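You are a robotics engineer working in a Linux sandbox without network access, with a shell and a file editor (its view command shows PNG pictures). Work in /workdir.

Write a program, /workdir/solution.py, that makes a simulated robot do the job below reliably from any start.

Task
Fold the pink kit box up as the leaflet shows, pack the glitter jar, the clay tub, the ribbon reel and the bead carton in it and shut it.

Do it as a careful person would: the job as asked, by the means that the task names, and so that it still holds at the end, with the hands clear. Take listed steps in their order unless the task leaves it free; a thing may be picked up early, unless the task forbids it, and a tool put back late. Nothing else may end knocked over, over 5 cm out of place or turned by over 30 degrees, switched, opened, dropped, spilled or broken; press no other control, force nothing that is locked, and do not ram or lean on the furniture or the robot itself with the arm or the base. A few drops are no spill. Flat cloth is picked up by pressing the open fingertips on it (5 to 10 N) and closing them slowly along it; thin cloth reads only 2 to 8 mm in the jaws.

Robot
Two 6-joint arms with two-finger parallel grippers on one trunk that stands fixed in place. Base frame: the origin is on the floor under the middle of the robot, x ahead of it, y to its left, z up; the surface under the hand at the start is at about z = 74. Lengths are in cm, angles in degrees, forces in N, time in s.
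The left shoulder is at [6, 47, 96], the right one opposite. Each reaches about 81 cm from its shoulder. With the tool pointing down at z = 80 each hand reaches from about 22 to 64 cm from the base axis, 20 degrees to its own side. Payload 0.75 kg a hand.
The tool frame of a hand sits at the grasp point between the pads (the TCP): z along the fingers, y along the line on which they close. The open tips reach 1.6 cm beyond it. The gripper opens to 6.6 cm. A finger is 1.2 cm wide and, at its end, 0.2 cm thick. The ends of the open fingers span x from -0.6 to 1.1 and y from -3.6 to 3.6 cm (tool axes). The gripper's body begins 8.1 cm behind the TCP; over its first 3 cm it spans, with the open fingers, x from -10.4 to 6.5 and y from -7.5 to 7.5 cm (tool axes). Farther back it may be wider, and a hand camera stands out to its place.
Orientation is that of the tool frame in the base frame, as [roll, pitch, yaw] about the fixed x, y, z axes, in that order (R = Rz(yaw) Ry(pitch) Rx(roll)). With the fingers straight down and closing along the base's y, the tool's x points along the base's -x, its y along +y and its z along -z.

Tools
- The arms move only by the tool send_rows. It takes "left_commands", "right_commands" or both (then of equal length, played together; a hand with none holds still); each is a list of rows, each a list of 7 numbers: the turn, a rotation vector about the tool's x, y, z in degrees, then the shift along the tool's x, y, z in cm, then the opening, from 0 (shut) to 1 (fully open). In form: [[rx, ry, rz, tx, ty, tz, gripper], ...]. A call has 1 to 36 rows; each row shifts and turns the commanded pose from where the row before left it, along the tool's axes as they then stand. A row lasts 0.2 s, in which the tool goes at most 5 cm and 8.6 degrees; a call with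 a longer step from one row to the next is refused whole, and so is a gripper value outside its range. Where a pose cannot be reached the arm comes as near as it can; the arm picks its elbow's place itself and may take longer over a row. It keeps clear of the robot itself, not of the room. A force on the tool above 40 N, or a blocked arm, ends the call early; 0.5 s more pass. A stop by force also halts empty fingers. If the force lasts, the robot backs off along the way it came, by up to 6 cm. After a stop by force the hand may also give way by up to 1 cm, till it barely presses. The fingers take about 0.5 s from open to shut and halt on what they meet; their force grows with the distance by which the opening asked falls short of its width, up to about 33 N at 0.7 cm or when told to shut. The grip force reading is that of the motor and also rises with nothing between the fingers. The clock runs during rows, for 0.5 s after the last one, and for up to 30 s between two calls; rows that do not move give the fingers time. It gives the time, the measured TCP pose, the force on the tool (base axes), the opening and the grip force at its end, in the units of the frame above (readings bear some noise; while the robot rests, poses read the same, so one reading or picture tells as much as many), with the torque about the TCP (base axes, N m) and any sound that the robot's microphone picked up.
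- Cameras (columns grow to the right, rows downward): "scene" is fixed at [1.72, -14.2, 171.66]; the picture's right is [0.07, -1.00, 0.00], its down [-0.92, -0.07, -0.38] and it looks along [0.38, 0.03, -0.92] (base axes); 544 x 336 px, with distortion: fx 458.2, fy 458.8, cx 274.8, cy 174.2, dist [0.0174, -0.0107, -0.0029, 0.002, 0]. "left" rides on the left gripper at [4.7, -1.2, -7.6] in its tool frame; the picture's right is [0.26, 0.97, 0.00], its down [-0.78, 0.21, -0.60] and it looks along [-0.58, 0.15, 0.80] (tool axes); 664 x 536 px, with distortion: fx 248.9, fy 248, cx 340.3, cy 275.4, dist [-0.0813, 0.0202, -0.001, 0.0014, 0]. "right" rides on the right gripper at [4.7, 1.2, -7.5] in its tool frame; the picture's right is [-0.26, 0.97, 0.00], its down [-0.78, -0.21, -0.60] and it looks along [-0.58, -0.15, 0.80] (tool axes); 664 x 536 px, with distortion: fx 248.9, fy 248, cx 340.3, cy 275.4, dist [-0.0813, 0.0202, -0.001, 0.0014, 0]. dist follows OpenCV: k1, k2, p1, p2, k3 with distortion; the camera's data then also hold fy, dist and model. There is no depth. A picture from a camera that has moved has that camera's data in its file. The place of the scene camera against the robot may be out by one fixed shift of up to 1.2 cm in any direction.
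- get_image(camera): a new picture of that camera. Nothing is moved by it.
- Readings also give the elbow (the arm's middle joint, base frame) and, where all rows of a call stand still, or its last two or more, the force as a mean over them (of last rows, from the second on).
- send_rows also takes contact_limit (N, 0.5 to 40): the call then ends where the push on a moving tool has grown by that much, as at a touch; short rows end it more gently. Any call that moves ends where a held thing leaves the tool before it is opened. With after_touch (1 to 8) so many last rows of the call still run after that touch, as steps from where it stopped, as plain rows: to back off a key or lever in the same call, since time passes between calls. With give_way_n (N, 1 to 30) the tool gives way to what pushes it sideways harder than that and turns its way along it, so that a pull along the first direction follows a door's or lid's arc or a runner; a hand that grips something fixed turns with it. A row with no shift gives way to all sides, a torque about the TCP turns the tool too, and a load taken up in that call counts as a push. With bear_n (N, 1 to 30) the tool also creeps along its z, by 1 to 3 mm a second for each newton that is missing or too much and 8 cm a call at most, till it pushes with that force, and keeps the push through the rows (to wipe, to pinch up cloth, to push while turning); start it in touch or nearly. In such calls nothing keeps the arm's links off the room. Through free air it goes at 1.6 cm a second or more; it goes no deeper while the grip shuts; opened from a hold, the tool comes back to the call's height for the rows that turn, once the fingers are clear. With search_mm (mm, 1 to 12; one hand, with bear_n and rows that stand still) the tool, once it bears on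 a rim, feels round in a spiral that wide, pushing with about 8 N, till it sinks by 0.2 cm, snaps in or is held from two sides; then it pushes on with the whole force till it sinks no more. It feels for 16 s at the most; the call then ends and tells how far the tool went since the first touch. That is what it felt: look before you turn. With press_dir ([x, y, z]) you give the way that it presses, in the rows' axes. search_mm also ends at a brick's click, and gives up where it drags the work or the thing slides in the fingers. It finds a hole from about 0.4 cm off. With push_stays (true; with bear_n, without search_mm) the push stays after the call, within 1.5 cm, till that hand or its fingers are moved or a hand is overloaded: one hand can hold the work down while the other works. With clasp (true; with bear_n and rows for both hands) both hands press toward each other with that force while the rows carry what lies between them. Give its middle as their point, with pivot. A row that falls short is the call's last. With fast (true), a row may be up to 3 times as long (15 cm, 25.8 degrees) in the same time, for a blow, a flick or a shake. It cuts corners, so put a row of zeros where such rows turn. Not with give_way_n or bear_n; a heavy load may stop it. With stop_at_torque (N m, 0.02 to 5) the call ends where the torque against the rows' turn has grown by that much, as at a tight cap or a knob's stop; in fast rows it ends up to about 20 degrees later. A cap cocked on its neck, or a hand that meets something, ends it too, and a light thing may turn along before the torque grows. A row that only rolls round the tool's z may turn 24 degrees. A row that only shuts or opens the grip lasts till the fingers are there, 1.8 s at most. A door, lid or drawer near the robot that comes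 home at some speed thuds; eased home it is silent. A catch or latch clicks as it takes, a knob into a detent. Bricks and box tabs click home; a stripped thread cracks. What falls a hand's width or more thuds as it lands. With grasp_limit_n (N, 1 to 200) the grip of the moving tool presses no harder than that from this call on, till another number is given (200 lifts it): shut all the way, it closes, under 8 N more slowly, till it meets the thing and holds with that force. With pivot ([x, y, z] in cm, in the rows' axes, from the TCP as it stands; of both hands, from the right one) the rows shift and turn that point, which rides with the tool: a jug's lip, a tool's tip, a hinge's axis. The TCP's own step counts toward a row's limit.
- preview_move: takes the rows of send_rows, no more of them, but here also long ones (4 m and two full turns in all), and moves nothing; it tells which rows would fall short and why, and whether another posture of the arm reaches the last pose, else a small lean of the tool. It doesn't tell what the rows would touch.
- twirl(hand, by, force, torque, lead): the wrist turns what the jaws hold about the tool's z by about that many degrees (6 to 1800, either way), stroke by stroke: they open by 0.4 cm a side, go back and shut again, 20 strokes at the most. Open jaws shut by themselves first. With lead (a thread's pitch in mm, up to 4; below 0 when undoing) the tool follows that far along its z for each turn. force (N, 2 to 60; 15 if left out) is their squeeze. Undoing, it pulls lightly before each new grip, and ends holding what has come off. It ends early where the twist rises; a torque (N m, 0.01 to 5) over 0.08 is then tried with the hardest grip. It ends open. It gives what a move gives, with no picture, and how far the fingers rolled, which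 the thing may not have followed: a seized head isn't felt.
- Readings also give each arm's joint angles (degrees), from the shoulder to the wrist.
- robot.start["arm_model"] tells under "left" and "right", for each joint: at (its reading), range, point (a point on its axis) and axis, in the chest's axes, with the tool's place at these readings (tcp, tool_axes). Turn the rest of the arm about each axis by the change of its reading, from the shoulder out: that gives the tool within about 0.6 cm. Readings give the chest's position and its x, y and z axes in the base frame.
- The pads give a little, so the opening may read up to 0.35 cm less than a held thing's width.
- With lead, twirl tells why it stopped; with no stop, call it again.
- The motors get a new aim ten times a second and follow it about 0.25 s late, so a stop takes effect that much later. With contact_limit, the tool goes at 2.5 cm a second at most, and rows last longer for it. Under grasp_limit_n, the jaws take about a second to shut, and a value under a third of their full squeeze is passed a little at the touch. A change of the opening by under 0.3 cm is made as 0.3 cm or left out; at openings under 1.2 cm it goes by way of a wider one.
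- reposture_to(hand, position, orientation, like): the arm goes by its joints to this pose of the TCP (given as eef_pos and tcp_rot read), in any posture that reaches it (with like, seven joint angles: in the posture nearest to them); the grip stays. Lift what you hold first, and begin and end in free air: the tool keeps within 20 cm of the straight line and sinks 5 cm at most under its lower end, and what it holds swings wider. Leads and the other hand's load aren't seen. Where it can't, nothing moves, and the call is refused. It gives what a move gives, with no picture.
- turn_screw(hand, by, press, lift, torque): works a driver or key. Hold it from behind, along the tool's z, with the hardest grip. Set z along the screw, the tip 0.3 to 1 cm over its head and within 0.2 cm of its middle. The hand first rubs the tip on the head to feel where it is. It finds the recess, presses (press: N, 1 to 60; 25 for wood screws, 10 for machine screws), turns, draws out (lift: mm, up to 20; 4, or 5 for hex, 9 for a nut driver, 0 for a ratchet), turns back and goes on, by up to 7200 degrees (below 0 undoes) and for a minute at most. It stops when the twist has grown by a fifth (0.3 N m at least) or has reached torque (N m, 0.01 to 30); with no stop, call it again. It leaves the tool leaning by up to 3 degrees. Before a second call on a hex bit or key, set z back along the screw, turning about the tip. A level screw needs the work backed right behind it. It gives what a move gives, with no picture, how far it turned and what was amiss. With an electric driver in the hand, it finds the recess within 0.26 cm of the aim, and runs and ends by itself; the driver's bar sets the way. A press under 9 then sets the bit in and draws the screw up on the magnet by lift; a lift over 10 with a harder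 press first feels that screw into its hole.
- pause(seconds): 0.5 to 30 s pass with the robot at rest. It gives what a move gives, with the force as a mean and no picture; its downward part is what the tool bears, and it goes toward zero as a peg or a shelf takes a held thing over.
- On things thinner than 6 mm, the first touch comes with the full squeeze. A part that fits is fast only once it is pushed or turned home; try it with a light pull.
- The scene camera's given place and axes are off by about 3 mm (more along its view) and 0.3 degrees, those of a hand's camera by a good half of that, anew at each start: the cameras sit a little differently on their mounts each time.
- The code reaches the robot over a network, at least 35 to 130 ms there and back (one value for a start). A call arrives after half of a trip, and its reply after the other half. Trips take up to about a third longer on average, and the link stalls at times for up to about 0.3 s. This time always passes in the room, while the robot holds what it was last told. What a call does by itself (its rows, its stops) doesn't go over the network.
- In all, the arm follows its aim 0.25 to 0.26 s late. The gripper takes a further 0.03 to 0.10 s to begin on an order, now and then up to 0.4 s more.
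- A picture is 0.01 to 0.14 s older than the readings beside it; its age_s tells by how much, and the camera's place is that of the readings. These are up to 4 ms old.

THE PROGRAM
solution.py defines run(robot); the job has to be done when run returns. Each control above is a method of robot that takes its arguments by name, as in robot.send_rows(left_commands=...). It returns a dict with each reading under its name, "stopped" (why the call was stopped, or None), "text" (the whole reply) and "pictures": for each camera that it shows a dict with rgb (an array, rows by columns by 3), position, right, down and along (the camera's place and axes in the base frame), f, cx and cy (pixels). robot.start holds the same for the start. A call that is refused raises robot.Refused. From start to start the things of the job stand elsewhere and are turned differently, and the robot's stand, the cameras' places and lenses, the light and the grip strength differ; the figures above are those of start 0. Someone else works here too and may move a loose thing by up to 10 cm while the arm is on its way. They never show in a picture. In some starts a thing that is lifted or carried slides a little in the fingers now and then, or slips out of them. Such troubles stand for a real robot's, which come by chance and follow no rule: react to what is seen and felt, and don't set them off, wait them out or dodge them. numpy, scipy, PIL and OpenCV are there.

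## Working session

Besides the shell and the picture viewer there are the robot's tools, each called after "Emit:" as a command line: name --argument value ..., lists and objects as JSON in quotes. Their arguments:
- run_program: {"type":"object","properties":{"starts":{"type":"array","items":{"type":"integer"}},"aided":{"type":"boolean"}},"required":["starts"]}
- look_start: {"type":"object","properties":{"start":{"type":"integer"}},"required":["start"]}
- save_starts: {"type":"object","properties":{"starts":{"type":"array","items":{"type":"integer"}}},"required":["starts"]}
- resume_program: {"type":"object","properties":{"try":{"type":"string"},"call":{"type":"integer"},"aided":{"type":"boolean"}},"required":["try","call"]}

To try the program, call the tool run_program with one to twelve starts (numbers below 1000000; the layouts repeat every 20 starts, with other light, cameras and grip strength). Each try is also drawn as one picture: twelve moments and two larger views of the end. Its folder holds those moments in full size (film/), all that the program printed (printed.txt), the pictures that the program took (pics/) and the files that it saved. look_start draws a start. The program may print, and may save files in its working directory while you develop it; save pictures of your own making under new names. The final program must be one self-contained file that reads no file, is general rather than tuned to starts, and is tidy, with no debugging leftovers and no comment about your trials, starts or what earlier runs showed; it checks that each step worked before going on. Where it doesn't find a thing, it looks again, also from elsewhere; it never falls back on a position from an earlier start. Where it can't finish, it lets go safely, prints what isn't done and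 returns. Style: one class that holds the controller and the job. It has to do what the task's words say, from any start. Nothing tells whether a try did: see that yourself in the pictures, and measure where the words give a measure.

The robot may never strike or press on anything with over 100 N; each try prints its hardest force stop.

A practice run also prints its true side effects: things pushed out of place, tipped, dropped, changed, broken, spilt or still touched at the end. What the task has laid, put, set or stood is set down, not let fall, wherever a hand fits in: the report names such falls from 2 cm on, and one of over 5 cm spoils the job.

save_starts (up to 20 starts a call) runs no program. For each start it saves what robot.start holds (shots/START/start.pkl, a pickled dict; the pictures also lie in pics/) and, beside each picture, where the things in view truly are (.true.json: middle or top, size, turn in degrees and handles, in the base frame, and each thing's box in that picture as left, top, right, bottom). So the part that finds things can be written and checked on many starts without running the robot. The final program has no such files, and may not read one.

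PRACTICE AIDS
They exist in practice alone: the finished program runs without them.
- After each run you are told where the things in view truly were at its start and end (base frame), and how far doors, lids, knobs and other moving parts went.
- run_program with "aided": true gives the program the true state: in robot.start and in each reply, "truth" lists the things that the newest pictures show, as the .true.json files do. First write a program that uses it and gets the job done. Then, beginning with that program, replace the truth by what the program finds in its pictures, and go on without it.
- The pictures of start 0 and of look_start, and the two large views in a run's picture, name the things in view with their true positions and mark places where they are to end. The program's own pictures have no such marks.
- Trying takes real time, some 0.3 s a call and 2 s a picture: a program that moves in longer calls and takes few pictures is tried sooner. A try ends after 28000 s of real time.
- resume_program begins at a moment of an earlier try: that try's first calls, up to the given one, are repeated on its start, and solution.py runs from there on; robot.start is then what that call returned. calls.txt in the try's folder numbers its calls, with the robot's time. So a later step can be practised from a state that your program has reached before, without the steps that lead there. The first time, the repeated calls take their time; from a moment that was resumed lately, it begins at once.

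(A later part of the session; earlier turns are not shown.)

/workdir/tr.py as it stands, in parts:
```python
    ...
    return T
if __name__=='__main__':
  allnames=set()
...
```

View /workdir/v/a.png

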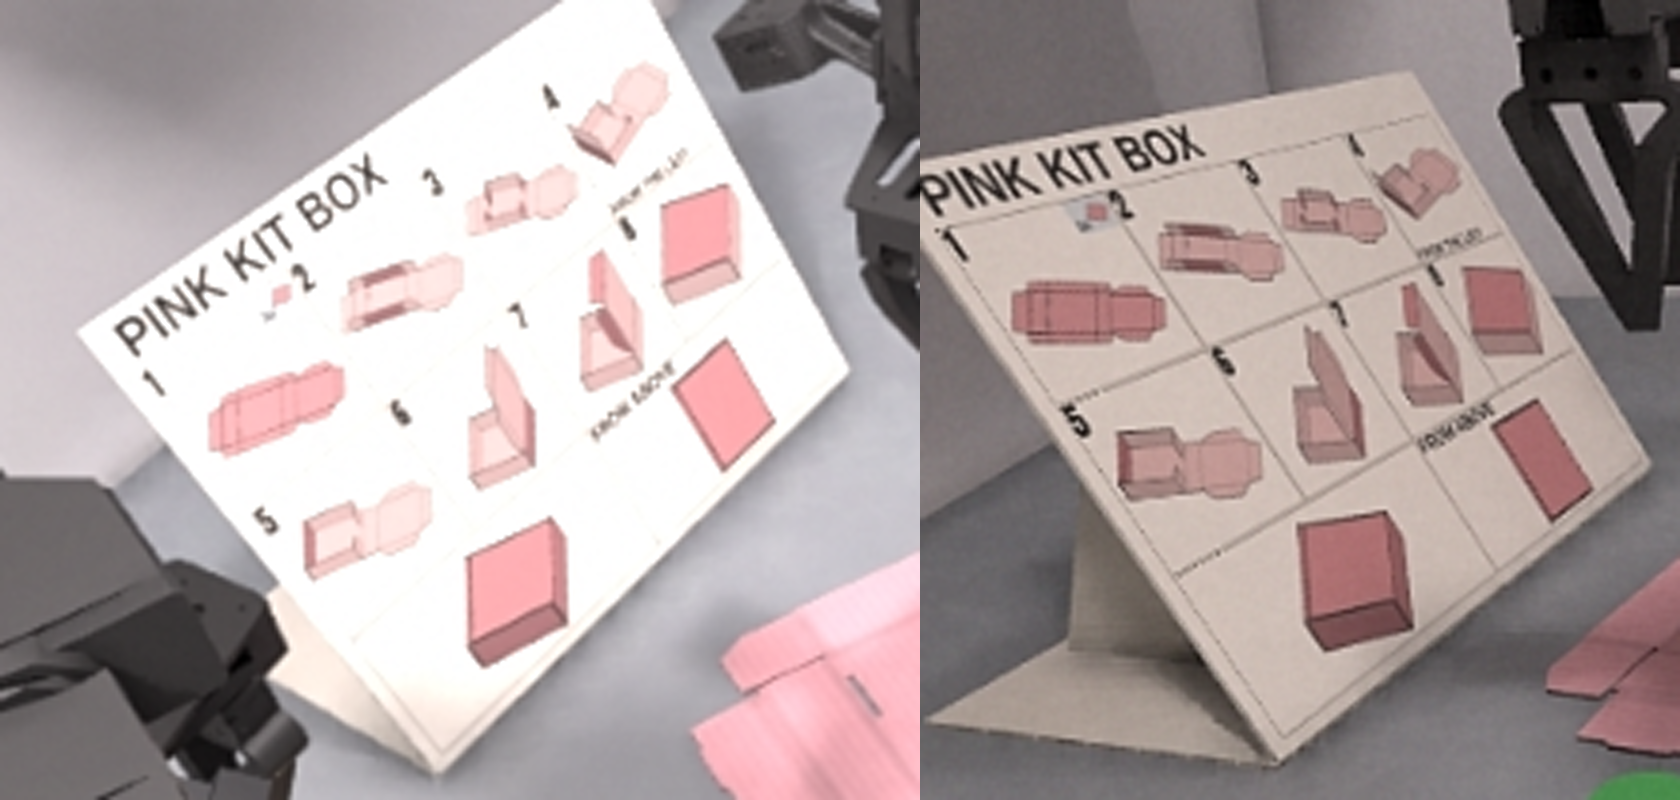

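```bash
cd /workdir; cat > solution.py <<'E'
import numpy as np, cv2, pickle, time, os, sys
from scipy.spatial.transform import Rotation as Rot
def rpy(a): return Rot.from_euler('xyz',a,degrees=True).as_matrix()
def frame(z,y):
    z=np.array(z,float); z/=np.linalg.norm(z); y=np.array(y,float); y-=z*(y@z); y/=np.linalg.norm(y)
    return np.c_[np.cross(y,z),y,z]
class C:
    def __init__(s,robot):
        s.r=robot; s.last=robot.start
        s.cmd={h:(np.array(s.last[h+'_eef_pos'],float),rpy(s.last[h+'_tcp_rot'])) for h in('left','right')}
        s.g={'left':1.,'right':1.}
    def rows(s,h,p,R,g=None,v=3.,w=8.):
        p0,R0=s.cmd[h]; p=np.array(p,float)
        rv=Rot.from_matrix(R0.T@R).as_rotvec()
        n=int(max(1,np.ceil(np.linalg.norm(p-p0)/v),np.ceil(np.degrees(np.linalg.norm(rv))/w)))
        if g is not None: s.g[h]=g
        out=[];Rc=R0
        for i in range(n):
            out.append([*np.degrees(rv/n),*(Rc.T@(p-p0)/n),s.g[h]]); Rc=Rc@Rot.from_rotvec(rv/n).as_matrix()
        s.cmd[h]=(p,R); return [[float(x) for x in r] for r in out]
    def go(s,h,p,R,g=None,**k):
        t=time.time()
        s.last=s.r.send_rows(**{h+'_commands':s.rows(h,p,R,g)},**k)
        L=s.last
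        print(h,'err',np.round(np.array(L[h+'_eef_pos'])-p,2),np.round(np.degrees(Rot.from_matrix(rpy(L[h+'_tcp_rot'])@R.T).as_rotvec()),1),'F',L[h+'_contact_force'],L['stopped'],L['clock'],list(L['pictures']),round(time.time()-t,2))
def run(robot):
    print(os.getcwd(),os.listdir('.'),[m for m in dir(robot) if m[0]!='_'])
    c=C(robot)
    c.go('left',[30,30,105],frame([0,0,-1],[0,1,0]))
    print(c.last['text'])
    # camera above, looking forward
    R=frame([0.9,0,-0.43],[0,-1,0])
    R=frame([0,0,-1],[0,1,0])
    c.go('right',[42,-20,100],R)
    r=robot.get_image(camera='right'); print(r['text'],r.keys())
    r=robot.get_image(camera='scene')
    for y in (-8,-16,-24,-32):
      for x,z in ((56,91),(62,99)):
        c.go('right',[x-4,y,z+3],frame([0.2,0,-1],[0,1,0]))
        robot.get_image(camera='right')
    c.go('right',[45,-20,105],R)
    R=frame([-0.45,0,-1],[0,1,0])
    for y in (-10,-22,-36):
        c.go('right',[38,y,88],R)
        robot.get_image(camera='right')
    print(robot.preview_move(right_commands=[[0,0,0,0,0,5,1],[0,0,0,-50,0,0,1]]))
    c.go('right',[30,-45,108],frame([0,0,-1],[0,1,0]))
    r=robot.get_image(camera='scene')
E
```

```text
(no output)
```

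Emit:
run_program --starts '[0]' --aided true

```text
start 0: the program ran to its end; ended at 27 s after 30 calls; force stops 0; side effects: none; picture: runs/002_start0/film.png
truly, at the start (base frame, cm): pink kit box middle [42.1, -18.5, 74.1], turned -170.0 degrees; glitter jar middle [41.7, 15.5, 76.5], turned -80.0 degrees; pink kit box inside top [42.1, -18.7, 74.3], turned -170.0 degrees; clay tub middle [43.1, 7.6, 76.4], turned -80.0 degrees; ribbon reel middle [31.8, 13.7, 75.9], turned -80.0 degrees; bead carton middle [33.2, 5.9, 76.0], turned -80.0 degrees; kit goods board middle [37.4, 10.7, 74.4], turned -80.0 degrees; pink kit box right side middle [31.3, -20.5, 74.1], turned to 0.0 degrees (shut 90.0, open 0.0); pink kit box right back ear middle [33.1, -30.2, 74.1], turned to 0.0 degrees (shut 90.0, open 0.0); pink kit box back wall middle [43.8, -28.3, 74.1], turned to -0.0 degrees (shut 90.0, open 0.0); pink kit box right front ear middle [29.6, -10.4, 74.1], turned to -0.0 degrees (shut 90.0, open 0.0); pink kit box front wall middle [40.3, -8.8, 74.1], turned to -0.0 degrees (shut 90.0, open 0.0); pink kit box inner wall middle [39.4, -3.7, 74.1], turned to 0.0 degrees (shut 90.0, open 0.0); pink kit box wall top middle [39.9, -6.2, 74.1], turned to -0.0 degrees (shut 90.0, open 0.0); pink kit box right lid wing middle [35.8, -39.6, 74.1], turned to 0.0 degrees (shut 90.0, open 0.0); pink kit box left side middle [52.8, -16.6, 74.1], turned to 0.0 degrees (shut 90.0, open 0.0)
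truly, at the end (base frame, cm): pink kit box middle [42.1, -18.5, 74.1], turned -170.0 degrees; glitter jar middle [41.7, 15.5, 76.5], turned -80.0 degrees; pink kit box inside top [42.1, -18.7, 74.3], turned -170.0 degrees; clay tub middle [43.1, 7.6, 76.4], turned -80.0 degrees; ribbon reel middle [31.8, 13.7, 75.9], turned -80.0 degrees; bead carton middle [33.2, 5.9, 76.0], turned -80.0 degrees; pink kit box right lid wing middle [35.8, -39.6, 74.1], turned to 0.0 degrees (shut 90.0, open 0.0); pink kit box right back ear middle [33.1, -30.2, 74.1], turned to 0.0 degrees (shut 90.0, open 0.0); pink kit box lid middle [45.5, -37.6, 74.1], turned to 0.0 degrees (shut 90.0, open 0.0); pink kit box lid flap middle [47.1, -46.4, 74.1], turned to 0.0 degrees (shut 90.0, open 0.0); pink kit box right side middle [31.3, -20.5, 74.1], turned to 0.0 degrees (shut 90.0, open 0.0); kit goods board middle [37.4, 10.7, 74.4], turned -80.0 degrees; pink kit box back wall middle [43.8, -28.3, 74.1], turned to -0.0 degrees (shut 90.0, open 0.0); pink kit box left lid wing middle [55.3, -36.1, 74.1], turned to 0.0 degrees (shut 90.0, open 0.0); pink kit box right front ear middle [29.6, -10.4, 74.1], turned to -0.0 degrees (shut 90.0, open 0.0); pink kit box left back ear middle [54.6, -26.3, 74.1], turned to 0.0 degrees (shut 90.0, open 0.0)
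truly, parts that move: pink kit box right side turns from 90 (shut) to 0 (open) degrees: 0 at the start, 0 to 0 on the way, 0 at the end; pink kit box right back ear turns from 90 (shut) to 0 (open) degrees: 0 at the start, 0 to 0 on the way, 0 at the end; pink kit box back wall turns from 90 (shut) to 0 (open) degrees: -0 at the start, -0 to -0 on the way, -0 at the end; pink kit box right front ear turns from 90 (shut) to 0 (open) degrees: -0 at the start, -0 to -0 on the way, -0 at the end; pink kit box front wall turns from 90 (shut) to 0 (open) degrees: -0 at the start, -0 to -0 on the way, -0 at the end; pink kit box inner wall turns from 90 (shut) to 0 (open) degrees: 0 at the start, 0 to 0 on the way, 0 at the end; pink kit box wall top turns from 90 (shut) to 0 (open) degrees: -0 at the start, -0 to -0 on the way, -0 at the end; pink kit box right lid wing turns from 90 (shut) to 0 (open) degrees: 0 at the start, 0 to 0 on the way, 0 at the end
43.1, 7.6, 76.4], 'size': [4.4, 4.4, 3.1], 'yaw': -80.0, 'tilt': 0, 'foot_top_z': [74.9, 78.0]}, {'name': 'ribbon reel', 'centre': [31.8, 13.7, 75.9], 'size': [4.7, 4.7, 2.1], 'yaw': -80.0, 'tilt': 0, 'foot_top_z': [74.9, 77.0]}, {'name': 'bead carton', 'centre': [33.2, 5.9, 76.0], 'size': [5.0, 3.6, 2.2], 'yaw': -80.0, 'tilt': 0, 'foot_top_z': [74.9, 77.1]}, {'name': 'pink kit box right lid wing', 'centre': [35.8, -39.6, 74.1], 'handles': [[34.8, -40.8, 74.1]], 'moves': 'turns', 'axis': [-0.18, 0.98, 0.0], 'pivot': [37.4, -39.0, 74.1], 'now': 0.0, 'shut_open': [90.0, 0.0]}, {'name': 'pink kit box right back ear', 'centre': [33.1, -30.2, 74.1], 'handles': [[33.9, -32.0, 74.1]], 'moves': 'turns', 'axis': [-0.98, -0.18, 0.0], 'pivot': [32.6, -27.7, 74.1], 'now': 0.0, 'shut_open': [90.0, 0.0]}, {'name': 'pink kit box lid',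 'centre': [45.5, -37.6, 74.1], 'moves': 'turns', 'axis': [-0.98, -0.18, 0.0], 'pivot': [44.2, -30.5, 74.1], 'now': 0.0, 'shut_open': [90.0, 0.0]}, {'name': 'pink kit box back wall', 'centre': [43.8, -28.3, 74.1], 'moves': 'turns', 'axis': [-0.98, -0.18, 0.0], 'pivot': [43.4, -26.1, 74.1], 'now': -0.0, 'shut_open': [90.0, 0.0]}, {'name': 'pink kit box right side', 'centre': [31.3, -20.5, 74.1], 'moves': 'turns', 'axis': [-0.18, 0.98, 0.0], 'pivot': [33.6, -20.1, 74.1], 'now': 0.0, 'shut_open': [90.0, 0.0]}, {'name': 'pink kit box lid flap', 'centre': [47.1, -46.4, 74.1], 'handles': [[47.3, -47.4, 74.1]], 'moves': 'turns', 'axis': [-0.98, -0.18, 0.0], 'pivot': [46.8, -44.6, 74.1], 'now': 0.0, 'shut_open': [90.0, 0.0]}, {'name': 'pink kit box left lid wing', 'centre': [55.3, -36.1, 74.1], 'handles': [[56.7, -36.9, 74.1]], 'moves': 'turns', 'axis': [0.18, -0.98, 0.0], 'pivot': [53.6, -36.1, 74.1], 'now': 0.0, 'shut_open': [90.0, 0.0]}, {'name': 'pink kit box left back ear', 'centre': [54.6, -26.3, 74.1], 'handles': [[54.0, -28.4, 74.1]], 'moves': 'turns', 'axis': [-0.98, -0.18, 0.0], 'pivot': [54.2, -23.8, 74.1], 'now': 0.0, 'shut_open': [90.0, 0.0]}, {'name': 'pink kit box right front ear', 'centre': [29.6, -10.4, 74.1], 'handles': [[29.6, -8.2, 74.1]], 'moves': 'turns', 'axis': [0.98, 0.18, 0.0], 'pivot': [30.0, -13.3, 74.1], 'now': -0.0, 'shut_open': [90.0, 0.0]}, {'name': 'pink kit box left side', 'centre': [52.8, -16.6, 74.1], 'moves': 'turns', 'axis': [0.18, -0.98, 0.0], 'pivot': [50.6, -17.0, 74.1], 'now': 0.0, 'shut_open': [90.0, 0.0]}], 'pictures': {}}
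right err [-5.9   0.11 -7.71] [ 0.5  0.6 -0. ] F [0.2, 0.0, -2.0] None 26.6 [] 1.27
```

```bash
cd /workdir; ls runs/002_start0 runs/002_start0/*/; cut -c1-900 runs/002_start0/printed.txt; cat runs/002_start0/calls.txt | cut -c1-200
```

```text
runs/002_start0:
calls.txt
film
film.png
pics
printed.txt
solution.py

runs/002_start0/film/:
00_0s.png
01_3s.png
02_3s.png
03_10s.png
04_15s.png
05_15s.png
06_21s.png
07_21s.png
08_27s.png
09_27s.png
10_27s.png
11_27s.png

runs/002_start0/pics/:
000_left.json
000_left.png
000_right.json
000_right.png
000_scene.json
000_scene.png
003_right.json
003_right.png
004_scene.json
004_scene.png
006_right.json
006_right.png
008_right.json
008_right.png
010_right.json
010_right.png
013_right.json
013_right.png
015_right.json
015_right.png
017_right.json
017_right.png
020_right.json
020_right.png
022_right.json
022_right.png
026_right.json
026_right.png
028_right.json
028_right.png
030_right.json
030_right.png
034_scene.json
034_scene.png
/workdir/runs/002_start0 ['.link', 'solution.py', 'printed.txt', 'pics'] ['Refused', 'start']
left err [ 0.16 -0.16 -0.18] [ 0.2  0.6 -0.1] F [3.7, -3.3, 1.9] None 1.9 [] 1.13
clock: 1.9
left_eef_pos: [30.16, 29.84, 104.82]
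left_tcp_rot: [179.8, -0.6, 179.9]
left_contact_force: [3.7, -3.3, 1.9]
left_ft_torque: [0.1, 0.06, 0.01]
left_width: 6.59
left_finger_force: 0.0
left_joint angles: [35.3, -11.5, 0.0, 104.9, 0.2, 87.2, 35.1]
left_elbow: [5.89, 47.09, 126.62]
right_eef_pos: [35.74, -21.59, 105.99]
right_tcp_rot: [-179.3, -0.7, -179.8]
right_contact_force: [0.7, -0.4, 0.4]
right_ft_torque: [0.01, 0.01, 0.02]
right_width: 6.59
right_finger_force: 0.0
right_joint angles: [40.6, 6.8, 0.0, 81.5, -0.1, 92.7, 40.3]
right_elbow: [13.2, -40.8, 125.09]
left joints allow a turn about the tool's z of: [210.0, -140.0]
chest position: [-0.01, -0.0, 96.02]
chest axes: [[1.0, 0.0, 0.0], [0.0, 1.0, 0.0], [0.0, 0.0, 1.0]]
right err [-0.43  0.26 -0.14] [-0.3  0.3 -0.1] F [-4.9, -3.2, -1.3] None 3.2 [] 0.72
taken dict_keys(['stopped', 'text', 'taken', 'truth', 'pictures'])
right err [-0.35  0.17 -0.23] [-0.2  0.4  0.2] F [-9.2, -7.1, -1.5] None 5.3 [] 1.04
right err [-5.94  0.4  -7.74] [-0.2  0.4  0.1] F [-4.7, -3.4, -0.4] None 6.3 [] 0.54
right err [-5.76 -0.01 -8.32] [-0.7  0.9  0.2] F [5.4, 4.1, -2.4] None 8.3 [] 1.1
right err [-5.89 -0.16 -7.29] [-0.1  0.1 -0.1] F [-7.4, -4.4, -1.4] None 9.9 [] 0.97
right err [-5.86  0.1  -8.06] [-0.2  0.9 -0.2] F [5.2, 4.0, -0.8] None 11.7 [] 1.0
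right err [-5.99 -0.16 -7.35] [ 0.1  0.1 -0.1] F [-5.3, -3.1, -0.4] None 13.2 [] 0.85
right err [-5.4   0.24 -8.06] [ 0.   0.9 -0.2] F [5.9, 2.5, -1.6] None 15.0 [] 0.92
right err [-5.86 -0.19 -7.46] [ 0.3  0.2 -0.1] F [-6.0, -2.8, -0.2] None 16.6 [] 0.9
right err [-5.78 -0.04 -8.1 ] [-1.   1.1  0.1] F [-0.7, 0.1, -3.1] None 18.6 [] 1.1
right err [-5.55 -0.21 -7.32] [-0.5 -0.4  0.3] F [-4.7, -5.3, 0.3] None 20.7 [] 1.21
right err [-5.74  0.1  -7.94] [-0.5  0.5 -0.1] F [4.0, 3.6, -2.3] None 22.3 [] 0.92
right err [-5.56  0.22 -7.55] [ 0.3  0.5 -0.2] F [4.9, 1.8, -2.9] None 24.1 [] 0.95
{'stopped': None, 'text': 'right hand would fall short: row 2 (row 2: joint 2 at its end (1 is at the shoulder); short by 26.0 cm and 0.0 degrees; no clear posture reaches the last pose from here)', 'right hand would fall short': 'row 2 (row 2: joint 2 at its end (1 is at the shoulder); short by 26.0 cm and 0.0 degrees; no clear posture reaches the last pose from here)', 'truth': [{'name': 'pink kit box', 'centre': [42.1, -18.5, 74.1], 'size': [17.3, 15.3, 0.3], 'yaw': -170.0, 'tilt': 0, 'foot_top_z': [74.0, 74.3]}, {'name': 'glitter jar', 'centre': [41.7, 15.5, 76.5], 'size': [3.4, 3.4, 3.3], 'yaw': -80.0, 'tilt': 0, 'foot_top_z': [74.9, 78.2]}, {'name': 'pink kit box inside', 'top': [42.1, -18.7, 74.3], 'size': [14.6, 11.6], 'yaw': -170.0}, {'name': 'clay tub', 'centre': [43.1, 7.6, 76.4], 'size': [4.4, 4.4, 3.1], 'yaw': -80.0, 'tilt': 0, 'foot_top_z': [74.9, 78.0]}, {'name': 'ribbon r
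right err [-5.9   0.11 -7.71] [ 0.5  0.6 -0. ] F [0.2, 0.0, -2.0] None 26.6 [] 1.27
1 1.9 s send_rows
2 3.2 s send_rows
3 3.3 s get_image
4 3.5 s get_image
5 5.3 s send_rows
6 5.5 s get_image
7 6.3 s send_rows
8 6.5 s get_image
9 8.3 s send_rows
10 8.4 s get_image
11 9.9 s send_rows
12 10.0 s get_image
13 11.7 s send_rows
14 11.8 s get_image
15 13.2 s send_rows
16 13.4 s get_image
17 15.0 s send_rows
18 15.2 s get_image
19 16.6 s send_rows
20 16.8 s get_image
21 18.6 s send_rows
22 20.7 s send_rows
23 20.8 s get_image
24 22.3 s send_rows
25 22.4 s get_image
26 24.1 s send_rows
27 24.2 s get_image
28 24.4 s preview_move
29 26.6 s send_rows
30 26.9 s get_image
```

```bash
cd /workdir; cat > mont.py <<'E'
import cv2,numpy as np,sys
def mont(files,out,cols=3,scale=1.0,rot=False,crop=None):
    ims=[]
    for f in files:
        im=cv2.imread(f) if isinstance(f,str) else f
        if crop: im=im[crop[1]:crop[3],crop[0]:crop[2]]
        if rot: im=np.ascontiguousarray(im[::-1,::-1])
        im=cv2.resize(im,None,fx=scale,fy=scale,interpolation=cv2.INTER_AREA if scale<1 else cv2.INTER_CUBIC)
        if isinstance(f,str): cv2.putText(im,f.split('/')[-1][:-4],(4,14),0,0.5,(0,255,255),1)
        ims.append(im)
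    H=max(i.shape[0] for i in ims);W=max(i.shape[1] for i in ims)
    cols=min(cols,len(ims)); rows=-(-len(ims)//cols); M=np.zeros((rows*H,cols*W,3),np.uint8)
    for k,im in enumerate(ims): M[k//cols*H:k//cols*H+im.shape[0],k%cols*W:k%cols*W+im.shape[1]]=im
    cv2.imwrite(out,M)
if __name__=='__main__':
    mont(sys.argv[3:],'v/a.png',int(sys.argv[1]),float(sys.argv[2]))
E
python3 -c "
from mont import *
p='runs/002_start0/pics/'
mont([p+x+'_right.png' for x in ['003','006','013','017','028','030']],'v/a.png',3,0.9,True)"
```

```text
(no output)
```

View /workdir/v/a.png

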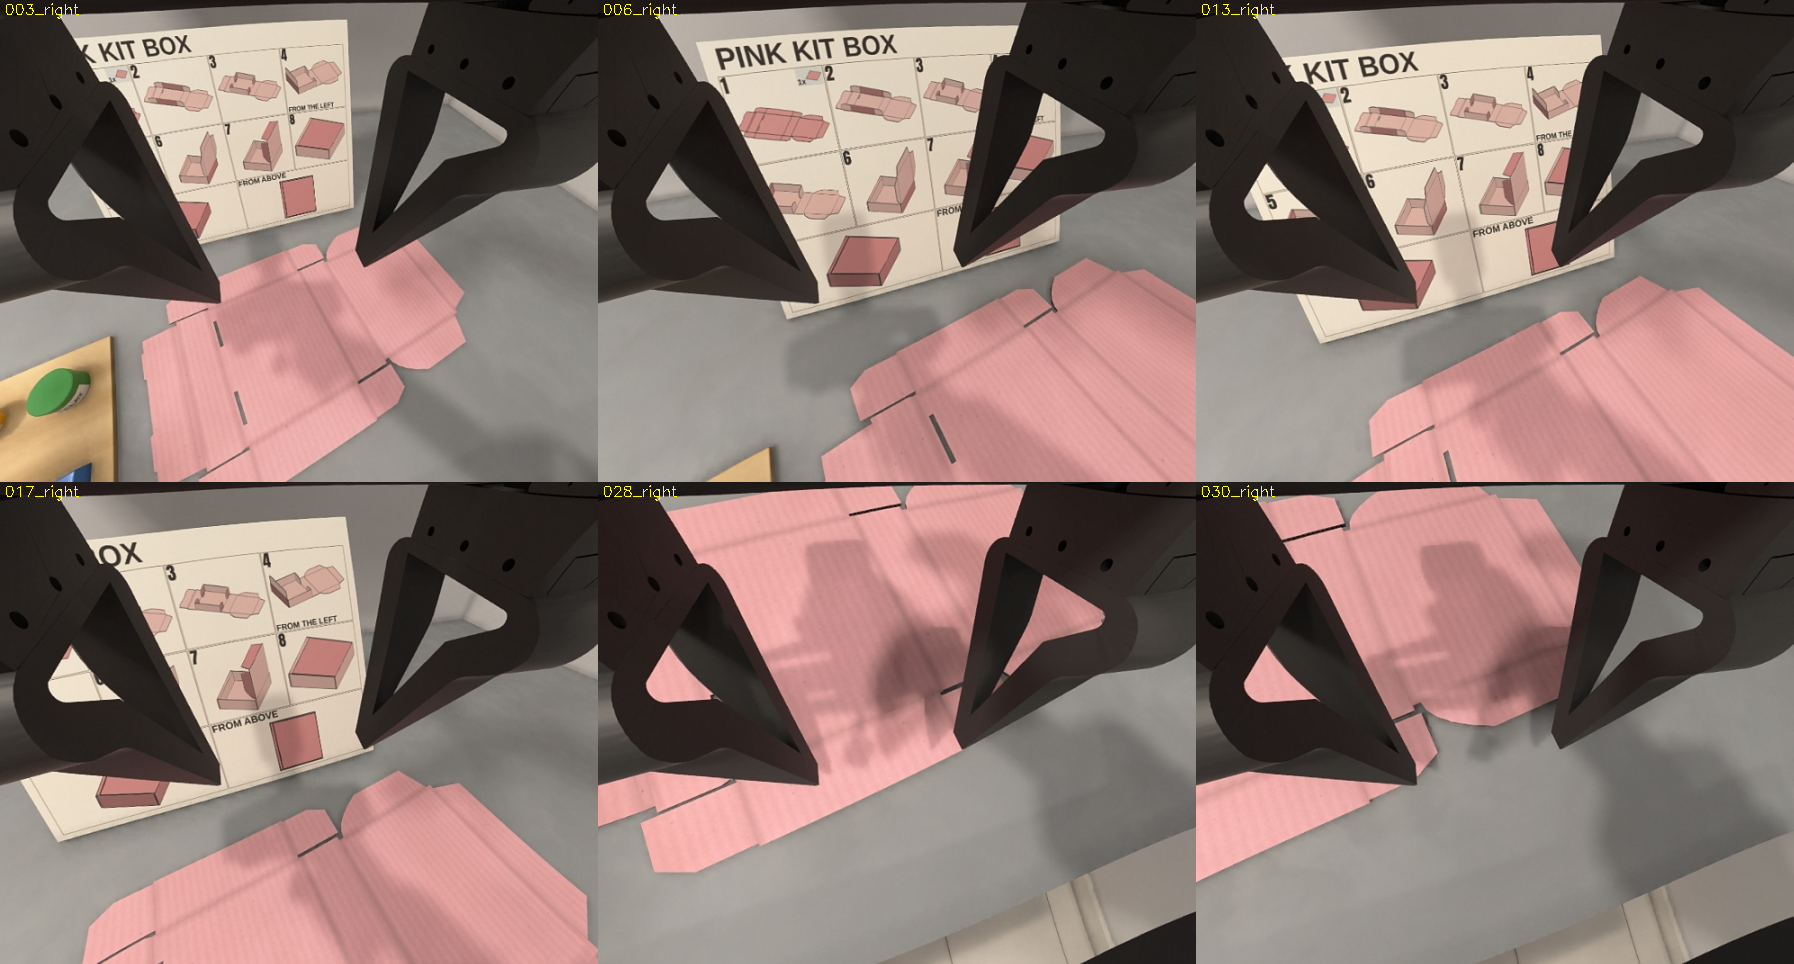

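View /workdir/runs/002_start0/film.png

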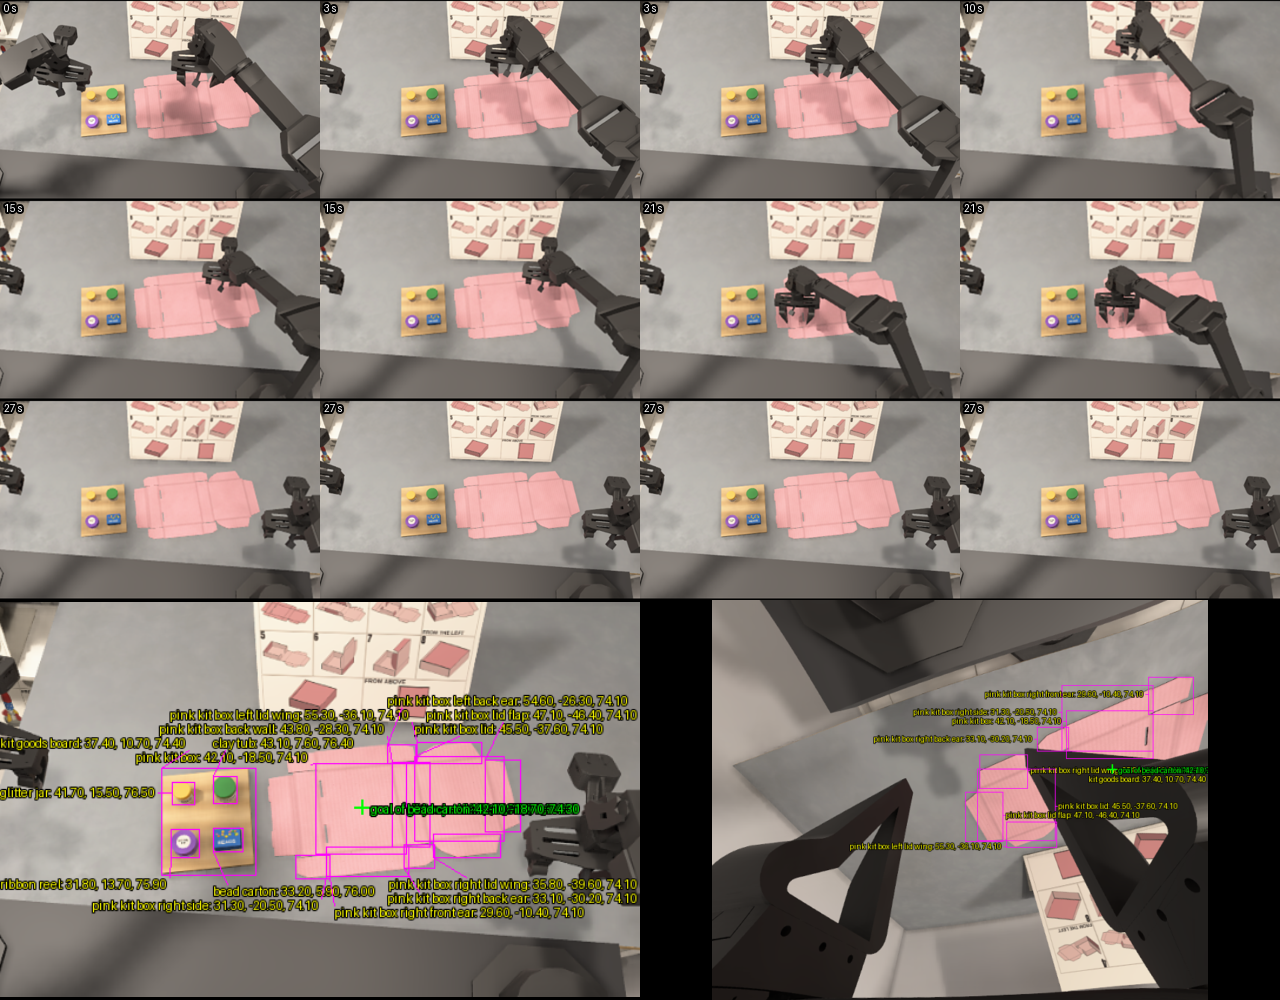

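```bash
cd /workdir; python3 -c "
import cv2,numpy as np
p='runs/002_start0/pics/'
a=cv2.imread(p+'006_right.png')[::-1,::-1][40:250,120:420]
b=cv2.imread(p+'017_right.png')[::-1,::-1][60:270,130:430]
cv2.imwrite('v/a.png',np.hstack([cv2.resize(np.ascontiguousarray(x),None,fx=3,fy=3,interpolation=cv2.INTER_CUBIC) for x in (a,b)]))"
```

```text
(no output)
```

View /workdir/v/a.png

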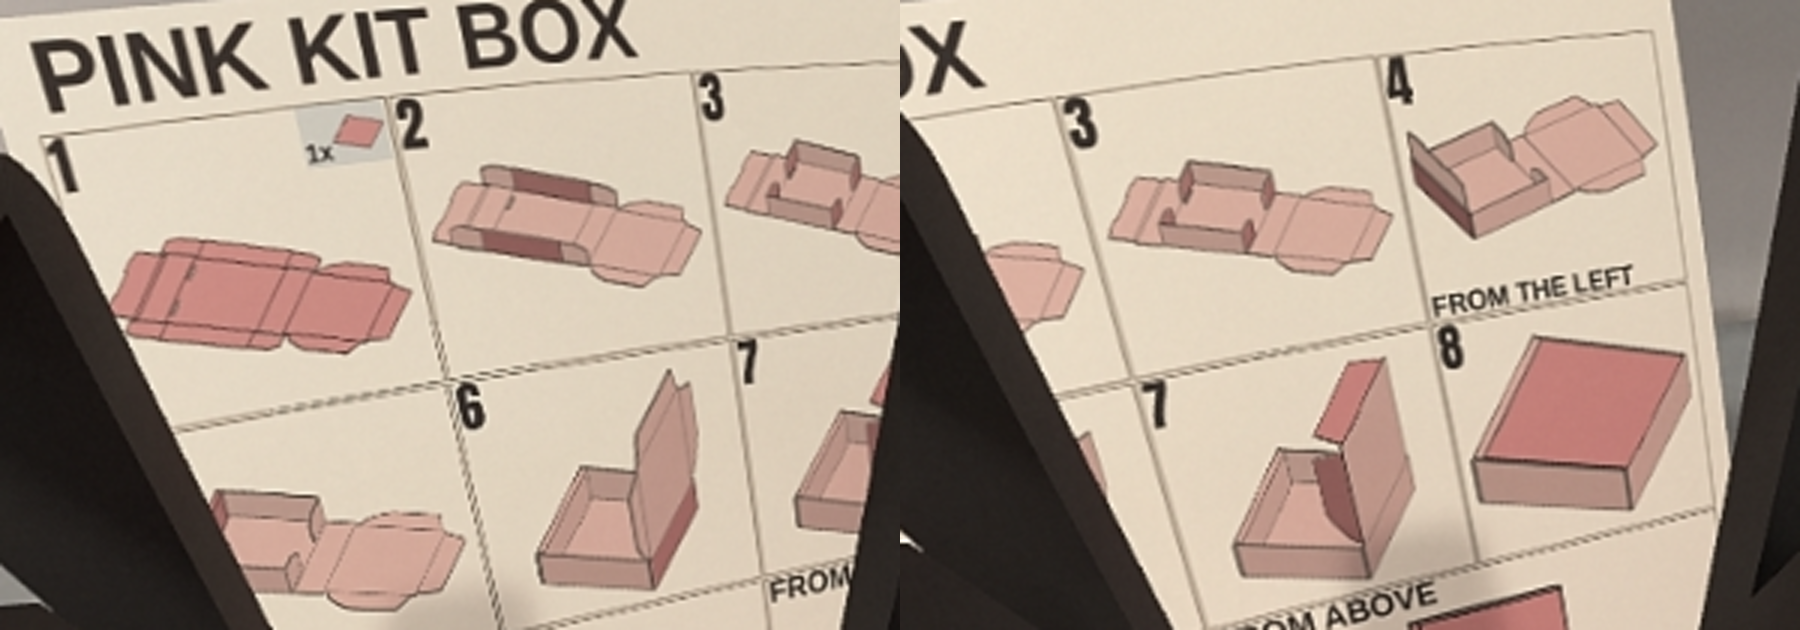

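```bash
cd /workdir; cat > lib0.py <<'E'
import numpy as np, cv2, pickle, time, os, sys
from scipy.spatial.transform import Rotation as Rot
np.set_printoptions(precision=2,suppress=True,linewidth=200)
def rpy(a): return Rot.from_euler('xyz',a,degrees=True).as_matrix()
def rv(v): return Rot.from_rotvec(np.array(v,float),degrees=True).as_matrix()
def frame(z,y):
    z=np.array(z,float); z/=np.linalg.norm(z); y=np.array(y,float); y-=z*(y@z); y/=np.linalg.norm(y)
    return np.c_[np.cross(y,z),y,z]
DOWN=frame([0,0,-1],[0,1,0])
class C:
    def __init__(s,robot):
        s.r=robot; s.last=robot.start; s.log=[]
        s.cmd={h:s.pose(h) for h in('left','right')}
        s.g={h:min(1.,s.last[h+'_width']/6.58) for h in('left','right')}
        s.T={}; s.see(robot.start)
    def see(s,r):
        for t in r.get('truth',[]): s.T[t['name'].replace('pink kit box ','')]=t
    def pose(s,h): return np.array(s.last[h+'_eef_pos'],float),rpy(s.last[h+'_tcp_rot'])
    def rows(s,h,p,R,g=None,v=3.,w=8.):
        p0,R0=s.cmd[h]; p=np.array(p,float)
        r=Rot.from_matrix(R0.T@R).as_rotvec()
        n=int(max(1,np.ceil(np.linalg.norm(p-p0)/v),np.ceil(np.degrees(np.linalg.norm(r))/w)))
        if g is not None: s.g[h]=g
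        out=[];Rc=R0
        for i in range(n):
            out.append([*np.degrees(r/n),*(Rc.T@(p-p0)/n),s.g[h]]); Rc=Rc@Rot.from_rotvec(r/n).as_matrix()
        s.cmd[h]=(p,R); return [[float(x) for x in r] for r in out]
    def go(s,h,p=None,R=None,g=None,v=3.,w=8.,tag='',**k):
        if p is None: p=s.cmd[h][0]
        if R is None: R=s.cmd[h][1]
        s.path(h,[(p,R,g)],v,w,tag,**k)
    def path(s,h,pts,v=3.,w=8.,tag='',**k):
        rows=[]
        for p,R,g in pts: rows+=s.rows(h,p,R,g,v,w)
        for i in range(0,len(rows),36):
            s.last=L=s.r.send_rows(**{h+'_commands':rows[i:i+36]},**k)
            extra=[l for l in L['text'].split('\n') if not l.startswith(('left_','right_','chest','clock','left joints','right joints'))]
            if L['stopped']: break
        print(tag,h,'at',np.array(L[h+'_eef_pos']),'err',np.array(L[h+'_eef_pos'])-p,np.round(np.degrees(Rot.from_matrix(rpy(L[h+'_tcp_rot'])@R.T).as_rotvec()),1),'F',L[h+'_contact_force'],'w',L[h+'_width'],L['stopped'] or '',L['clock'],extra or '')
        if L['stopped'] or any('short' in e for e in extra): s.cmd[h]=s.pose(h)
    def pic(s,cam,tag=''):
        r=s.r.get_image(camera=cam); s.see(r)
        s.log.append((tag,cam,r['pictures'][cam],{k:v for k,v in s.last.items() if k not in('pictures','text')},r.get('truth')))
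        if tag: print(tag,'ANG',{n:round(t['now']) for n,t in s.T.items() if 'now' in t and abs(t['now'])>0.5}, s.T.get('pink kit box',{}).get('centre'),s.T.get('pink kit box',{}).get('yaw'),s.T.get('pink kit box',{}).get('tilt'))
        return r['pictures'][cam]
    def box(s):
        b=s.T['pink kit box']; Rb=rv([0,0,b['yaw']+180]); return np.array([*b['centre'][:2],74.]),Rb
    def save(s): pickle.dump(s.log,open('log.pkl','wb'))
E
cat > e1.py <<'E'
def run(robot):
    c=C(robot); o,B=c.box()
    c.go('left',[25,35,100],DOWN)
    c.go('right',[25,-45,100],DOWN)
    c.pic('scene','s')
    R=B@frame([-0.5,0,-1],[0,1,0])
    for x,y in [(-6,12),(6,12),(6,-2),(-6,-2),(-6,-14),(6,-14),(6,-26),(-6,-26)]:
        c.go('right',o+B@[x-1,y,8],R)
        c.pic('right','g')
    c.go('right',o+B@[0,-7,22],R); c.pic('right','g')
    c.go('right',o+B@[0,-7,22],B@frame([0.3,0,-1],[0,1,0])); c.pic('right','g')
    p=o+B@[0,0,5]
    c.go('right',p,DOWN,g=0)
    c.pic('right','g')
    for d in [(1,0,0),(0,1,0),(0,0,1)]:
        for sgn in [1]*4+[-1]*6+[1]*2:
            p=p+0.2*sgn*np.array(d); c.go('right',p,tag='step')
    for i in range(18):
        p=p-[0,0,0.3]; c.go('right',p,tag='down')
    c.pic('right','g')
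    c.go('right',p+[0,0,8])
    c.save()
E
cat lib0.py e1.py > solution.py
```

```text
(no output)
```

Emit:
run_program --starts '[4]' --aided true

```text
start 4: the program ran to its end; ended at 70 s after 81 calls; force stops 1, the hardest at 44 N; side effects: none; picture: runs/003_start4/film.png
truly, at the start (base frame, cm): pink kit box middle [35.5, -13.9, 74.1], turned -180.0 degrees; glitter jar middle [39.1, 19.3, 76.5], turned -94.0 degrees; pink kit box inside top [35.5, -14.1, 74.3], turned -180.0 degrees; clay tub middle [38.5, 11.3, 76.4], turned -94.0 degrees; ribbon reel middle [29.1, 20.0, 75.9], turned -94.0 degrees; bead carton middle [28.5, 12.1, 76.0], turned -94.0 degrees; kit goods board middle [33.8, 15.7, 74.4], turned -94.0 degrees; pink kit box right side middle [24.6, -14.0, 74.1], turned to 0.0 degrees (shut 90.0, open 0.0); pink kit box right front ear middle [24.5, -3.8, 74.1], turned to -0.0 degrees (shut 90.0, open 0.0); pink kit box front wall middle [35.4, -4.0, 74.1], turned to -0.0 degrees (shut 90.0, open 0.0); pink kit box inner wall middle [35.4, 1.2, 74.1], turned to 0.0 degrees (shut 90.0, open 0.0); pink kit box wall top middle [35.4, -1.4, 74.1], turned to -0.0 degrees (shut 90.0, open 0.0); pink kit box right back ear middle [24.6, -23.8, 74.1], turned to 0.0 degrees (shut 90.0, open 0.0); pink kit box back wall middle [35.5, -23.8, 74.1], turned to -0.0 degrees (shut 90.0, open 0.0); pink kit box left side middle [46.4, -13.8, 74.1], turned to 0.0 degrees (shut 90.0, open 0.0); pink kit box left front ear middle [46.3, -3.6, 74.1], turned to -0.0 degrees (shut 90.0, open 0.0)
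truly, at the end (base frame, cm): pink kit box middle [35.8, -13.6, 74.1], turned -180.0 degrees; glitter jar middle [39.1, 19.3, 76.5], turned -94.0 degrees; pink kit box inside top [35.8, -13.8, 74.3], turned -180.0 degrees; clay tub middle [38.5, 11.3, 76.4], turned -94.0 degrees; ribbon reel middle [29.1, 20.0, 75.9], turned -94.0 degrees; bead carton middle [28.5, 12.1, 76.0], turned -94.0 degrees; pink kit box back wall middle [35.9, -23.5, 74.2], turned to 0.0 degrees (shut 90.0, open 0.0); pink kit box front wall middle [35.7, -3.7, 74.2], turned to 0.0 degrees (shut 90.0, open 0.0); pink kit box right side middle [24.9, -13.7, 74.2], turned to 0.0 degrees (shut 90.0, open 0.0); pink kit box left side middle [46.7, -13.5, 74.2], turned to 0.0 degrees (shut 90.0, open 0.0); pink kit box wall top middle [35.7, -1.1, 74.2], turned to -0.0 degrees (shut 90.0, open 0.0); pink kit box right back ear middle [25.0, -23.6, 74.2], turned to 0.1 degrees (shut 90.0, open 0.0); pink kit box left back ear middle [46.7, -23.4, 74.2], turned to 0.0 degrees (shut 90.0, open 0.0); pink kit box right front ear middle [24.8, -3.5, 74.2], turned to 0.0 degrees (shut 90.0, open 0.0); pink kit box left front ear middle [46.6, -3.4, 74.2], turned to 0.0 degrees (shut 90.0, open 0.0); pink kit box inner wall middle [35.7, 1.4, 74.2], turned to -0.0 degrees (shut 90.0, open 0.0)
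truly, parts that move: pink kit box right side turns from 90 (shut) to 0 (open) degrees: 0 at the start, 0 to 0 on the way, 0 at the end; pink kit box right front ear turns from 90 (shut) to 0 (open) degrees: -0 at the start, -0 to -0 on the way, 0 at the end; pink kit box front wall turns from 90 (shut) to 0 (open) degrees: -0 at the start, -0 to -0 on the way, 0 at the end; pink kit box inner wall turns from 90 (shut) to 0 (open) degrees: 0 at the start, 0 to 0 on the way, -0 at the end; pink kit box wall top turns from 90 (shut) to 0 (open) degrees: -0 at the start, -0 to -0 on the way, -0 at the end; pink kit box right back ear turns from 90 (shut) to 0 (open) degrees: 0 at the start, 0 to 0.1 on the way, 0.1 at the end; pink kit box back wall turns from 90 (shut) to 0 (open) degrees: -0 at the start, -0 to -0 on the way, 0 at the end; pink kit box left side turns from 90 (shut) to 0 (open) degrees: 0 at the start, 0 to 0 on the way, 0 at the end
0.0  54.5 
down right at [ 35.46 -13.64  78.82] err [-0.04  0.26  0.12] [ 0.8 -0.2  0.2] F [2.3, 1.3, 1.2] w 0.0  55.3 
down right at [ 35.52 -13.57  78.82] err [0.02 0.33 0.42] [ 1.  -0.4  0.2] F [-0.2, 0.6, 2.9] w 0.0  56.1 
down right at [ 35.54 -13.54  78.52] err [0.04 0.36 0.42] [ 1.  -0.4  0.2] F [0.1, 0.0, 1.2] w 0.0  56.9 
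down right at [ 35.55 -13.54  78.18] err [0.05 0.36 0.38] [ 1.  -0.4  0.2] F [-0.4, -0.1, 2.6] w 0.0  57.7 
down right at [ 35.55 -13.51  77.89] err [0.05 0.39 0.39] [ 1.  -0.4  0.2] F [0.7, 0.0, 1.9] w 0.0  58.5 
down right at [ 35.48 -13.59  77.42] err [-0.02  0.31  0.22] [ 0.8 -0.2  0.2] F [0.0, -1.5, 2.0] w 0.0  59.2 
down right at [ 35.55 -13.54  77.23] err [0.05 0.36 0.33] [ 1.  -0.4  0.2] F [-0.8, -0.3, 1.7] w 0.0  60.0 
down right at [ 35.56 -13.48  77.04] err [0.06 0.42 0.44] [ 1.1 -0.4  0.2] F [1.0, 0.5, 2.0] w 0.0  60.8 
down right at [ 35.61 -13.51  76.64] err [0.11 0.39 0.34] [ 1.  -0.4  0.2] F [-0.7, 0.7, 1.4] w 0.0  61.6 
down right at [ 35.54 -13.53  76.28] err [0.04 0.37 0.28] [ 1.  -0.4  0.2] F [0.5, -1.0, 1.8] w 0.0  62.4 
down right at [ 35.56 -13.52  76.06] err [0.06 0.38 0.36] [ 1.  -0.4  0.2] F [-0.1, 0.3, 2.2] w 0.0  63.2 
down right at [ 35.56 -13.54  75.86] err [0.06 0.36 0.46] [ 1.  -0.4  0.2] F [-1.9, -2.8, 6.9] w 0.0  64.0 
down right at [ 35.57 -13.53  75.86] err [0.07 0.37 0.76] [ 1.  -0.4  0.2] F [-2.6, -4.1, 13.4] w 0.0  64.8 
down right at [ 35.6  -13.5   75.85] err [0.1  0.4  1.05] [ 1.1 -0.5  0.2] F [-4.6, -6.9, 18.8] w 0.0  65.5 
down right at [ 35.65 -13.45  75.86] err [0.15 0.45 1.36] [ 1.2 -0.6  0.2] F [-7.2, -8.9, 23.2] w 0.0  66.3 
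down right at [ 35.7  -13.4   75.85] err [0.2  0.5  1.65] [ 1.4 -0.8  0.2] F [-8.8, -9.7, 28.8] w 0.0  67.2 
down right at [ 35.79 -13.28  75.85] err [0.29 0.62 1.95] [ 1.6 -1.   0.3] F [-9.8, -12.4, 32.5] w 0.0  68.0 
down right at [ 35.82 -13.03  75.89] err [0.32 0.87 2.29] [ 1.9 -1.2  0.4] F [0.6, 1.1, 0.0] w 0.0 stopped in row 1 (right hand): the force on the tool passed its limit at 44 N (the readings are from after the stop); the commanded pose is now the measured one 69.2 ['stops so far: 1, the hardest at 44 N', 'stopped in row 1 (right hand): the force on the tool passed its limit at 44 N (the readings are from after the stop); the commanded pose is now the measured one']
g ANG {} [35.8, -13.6, 74.1] -180.0 0
 right at [ 35.47 -13.9   80.92] err [-0.03  0.   -0.68] [-0.4  0.4 -0.1] F [3.2, 3.6, -2.8] w 0.0  70.3 ['stops so far: 1, the hardest at 44 N']
```

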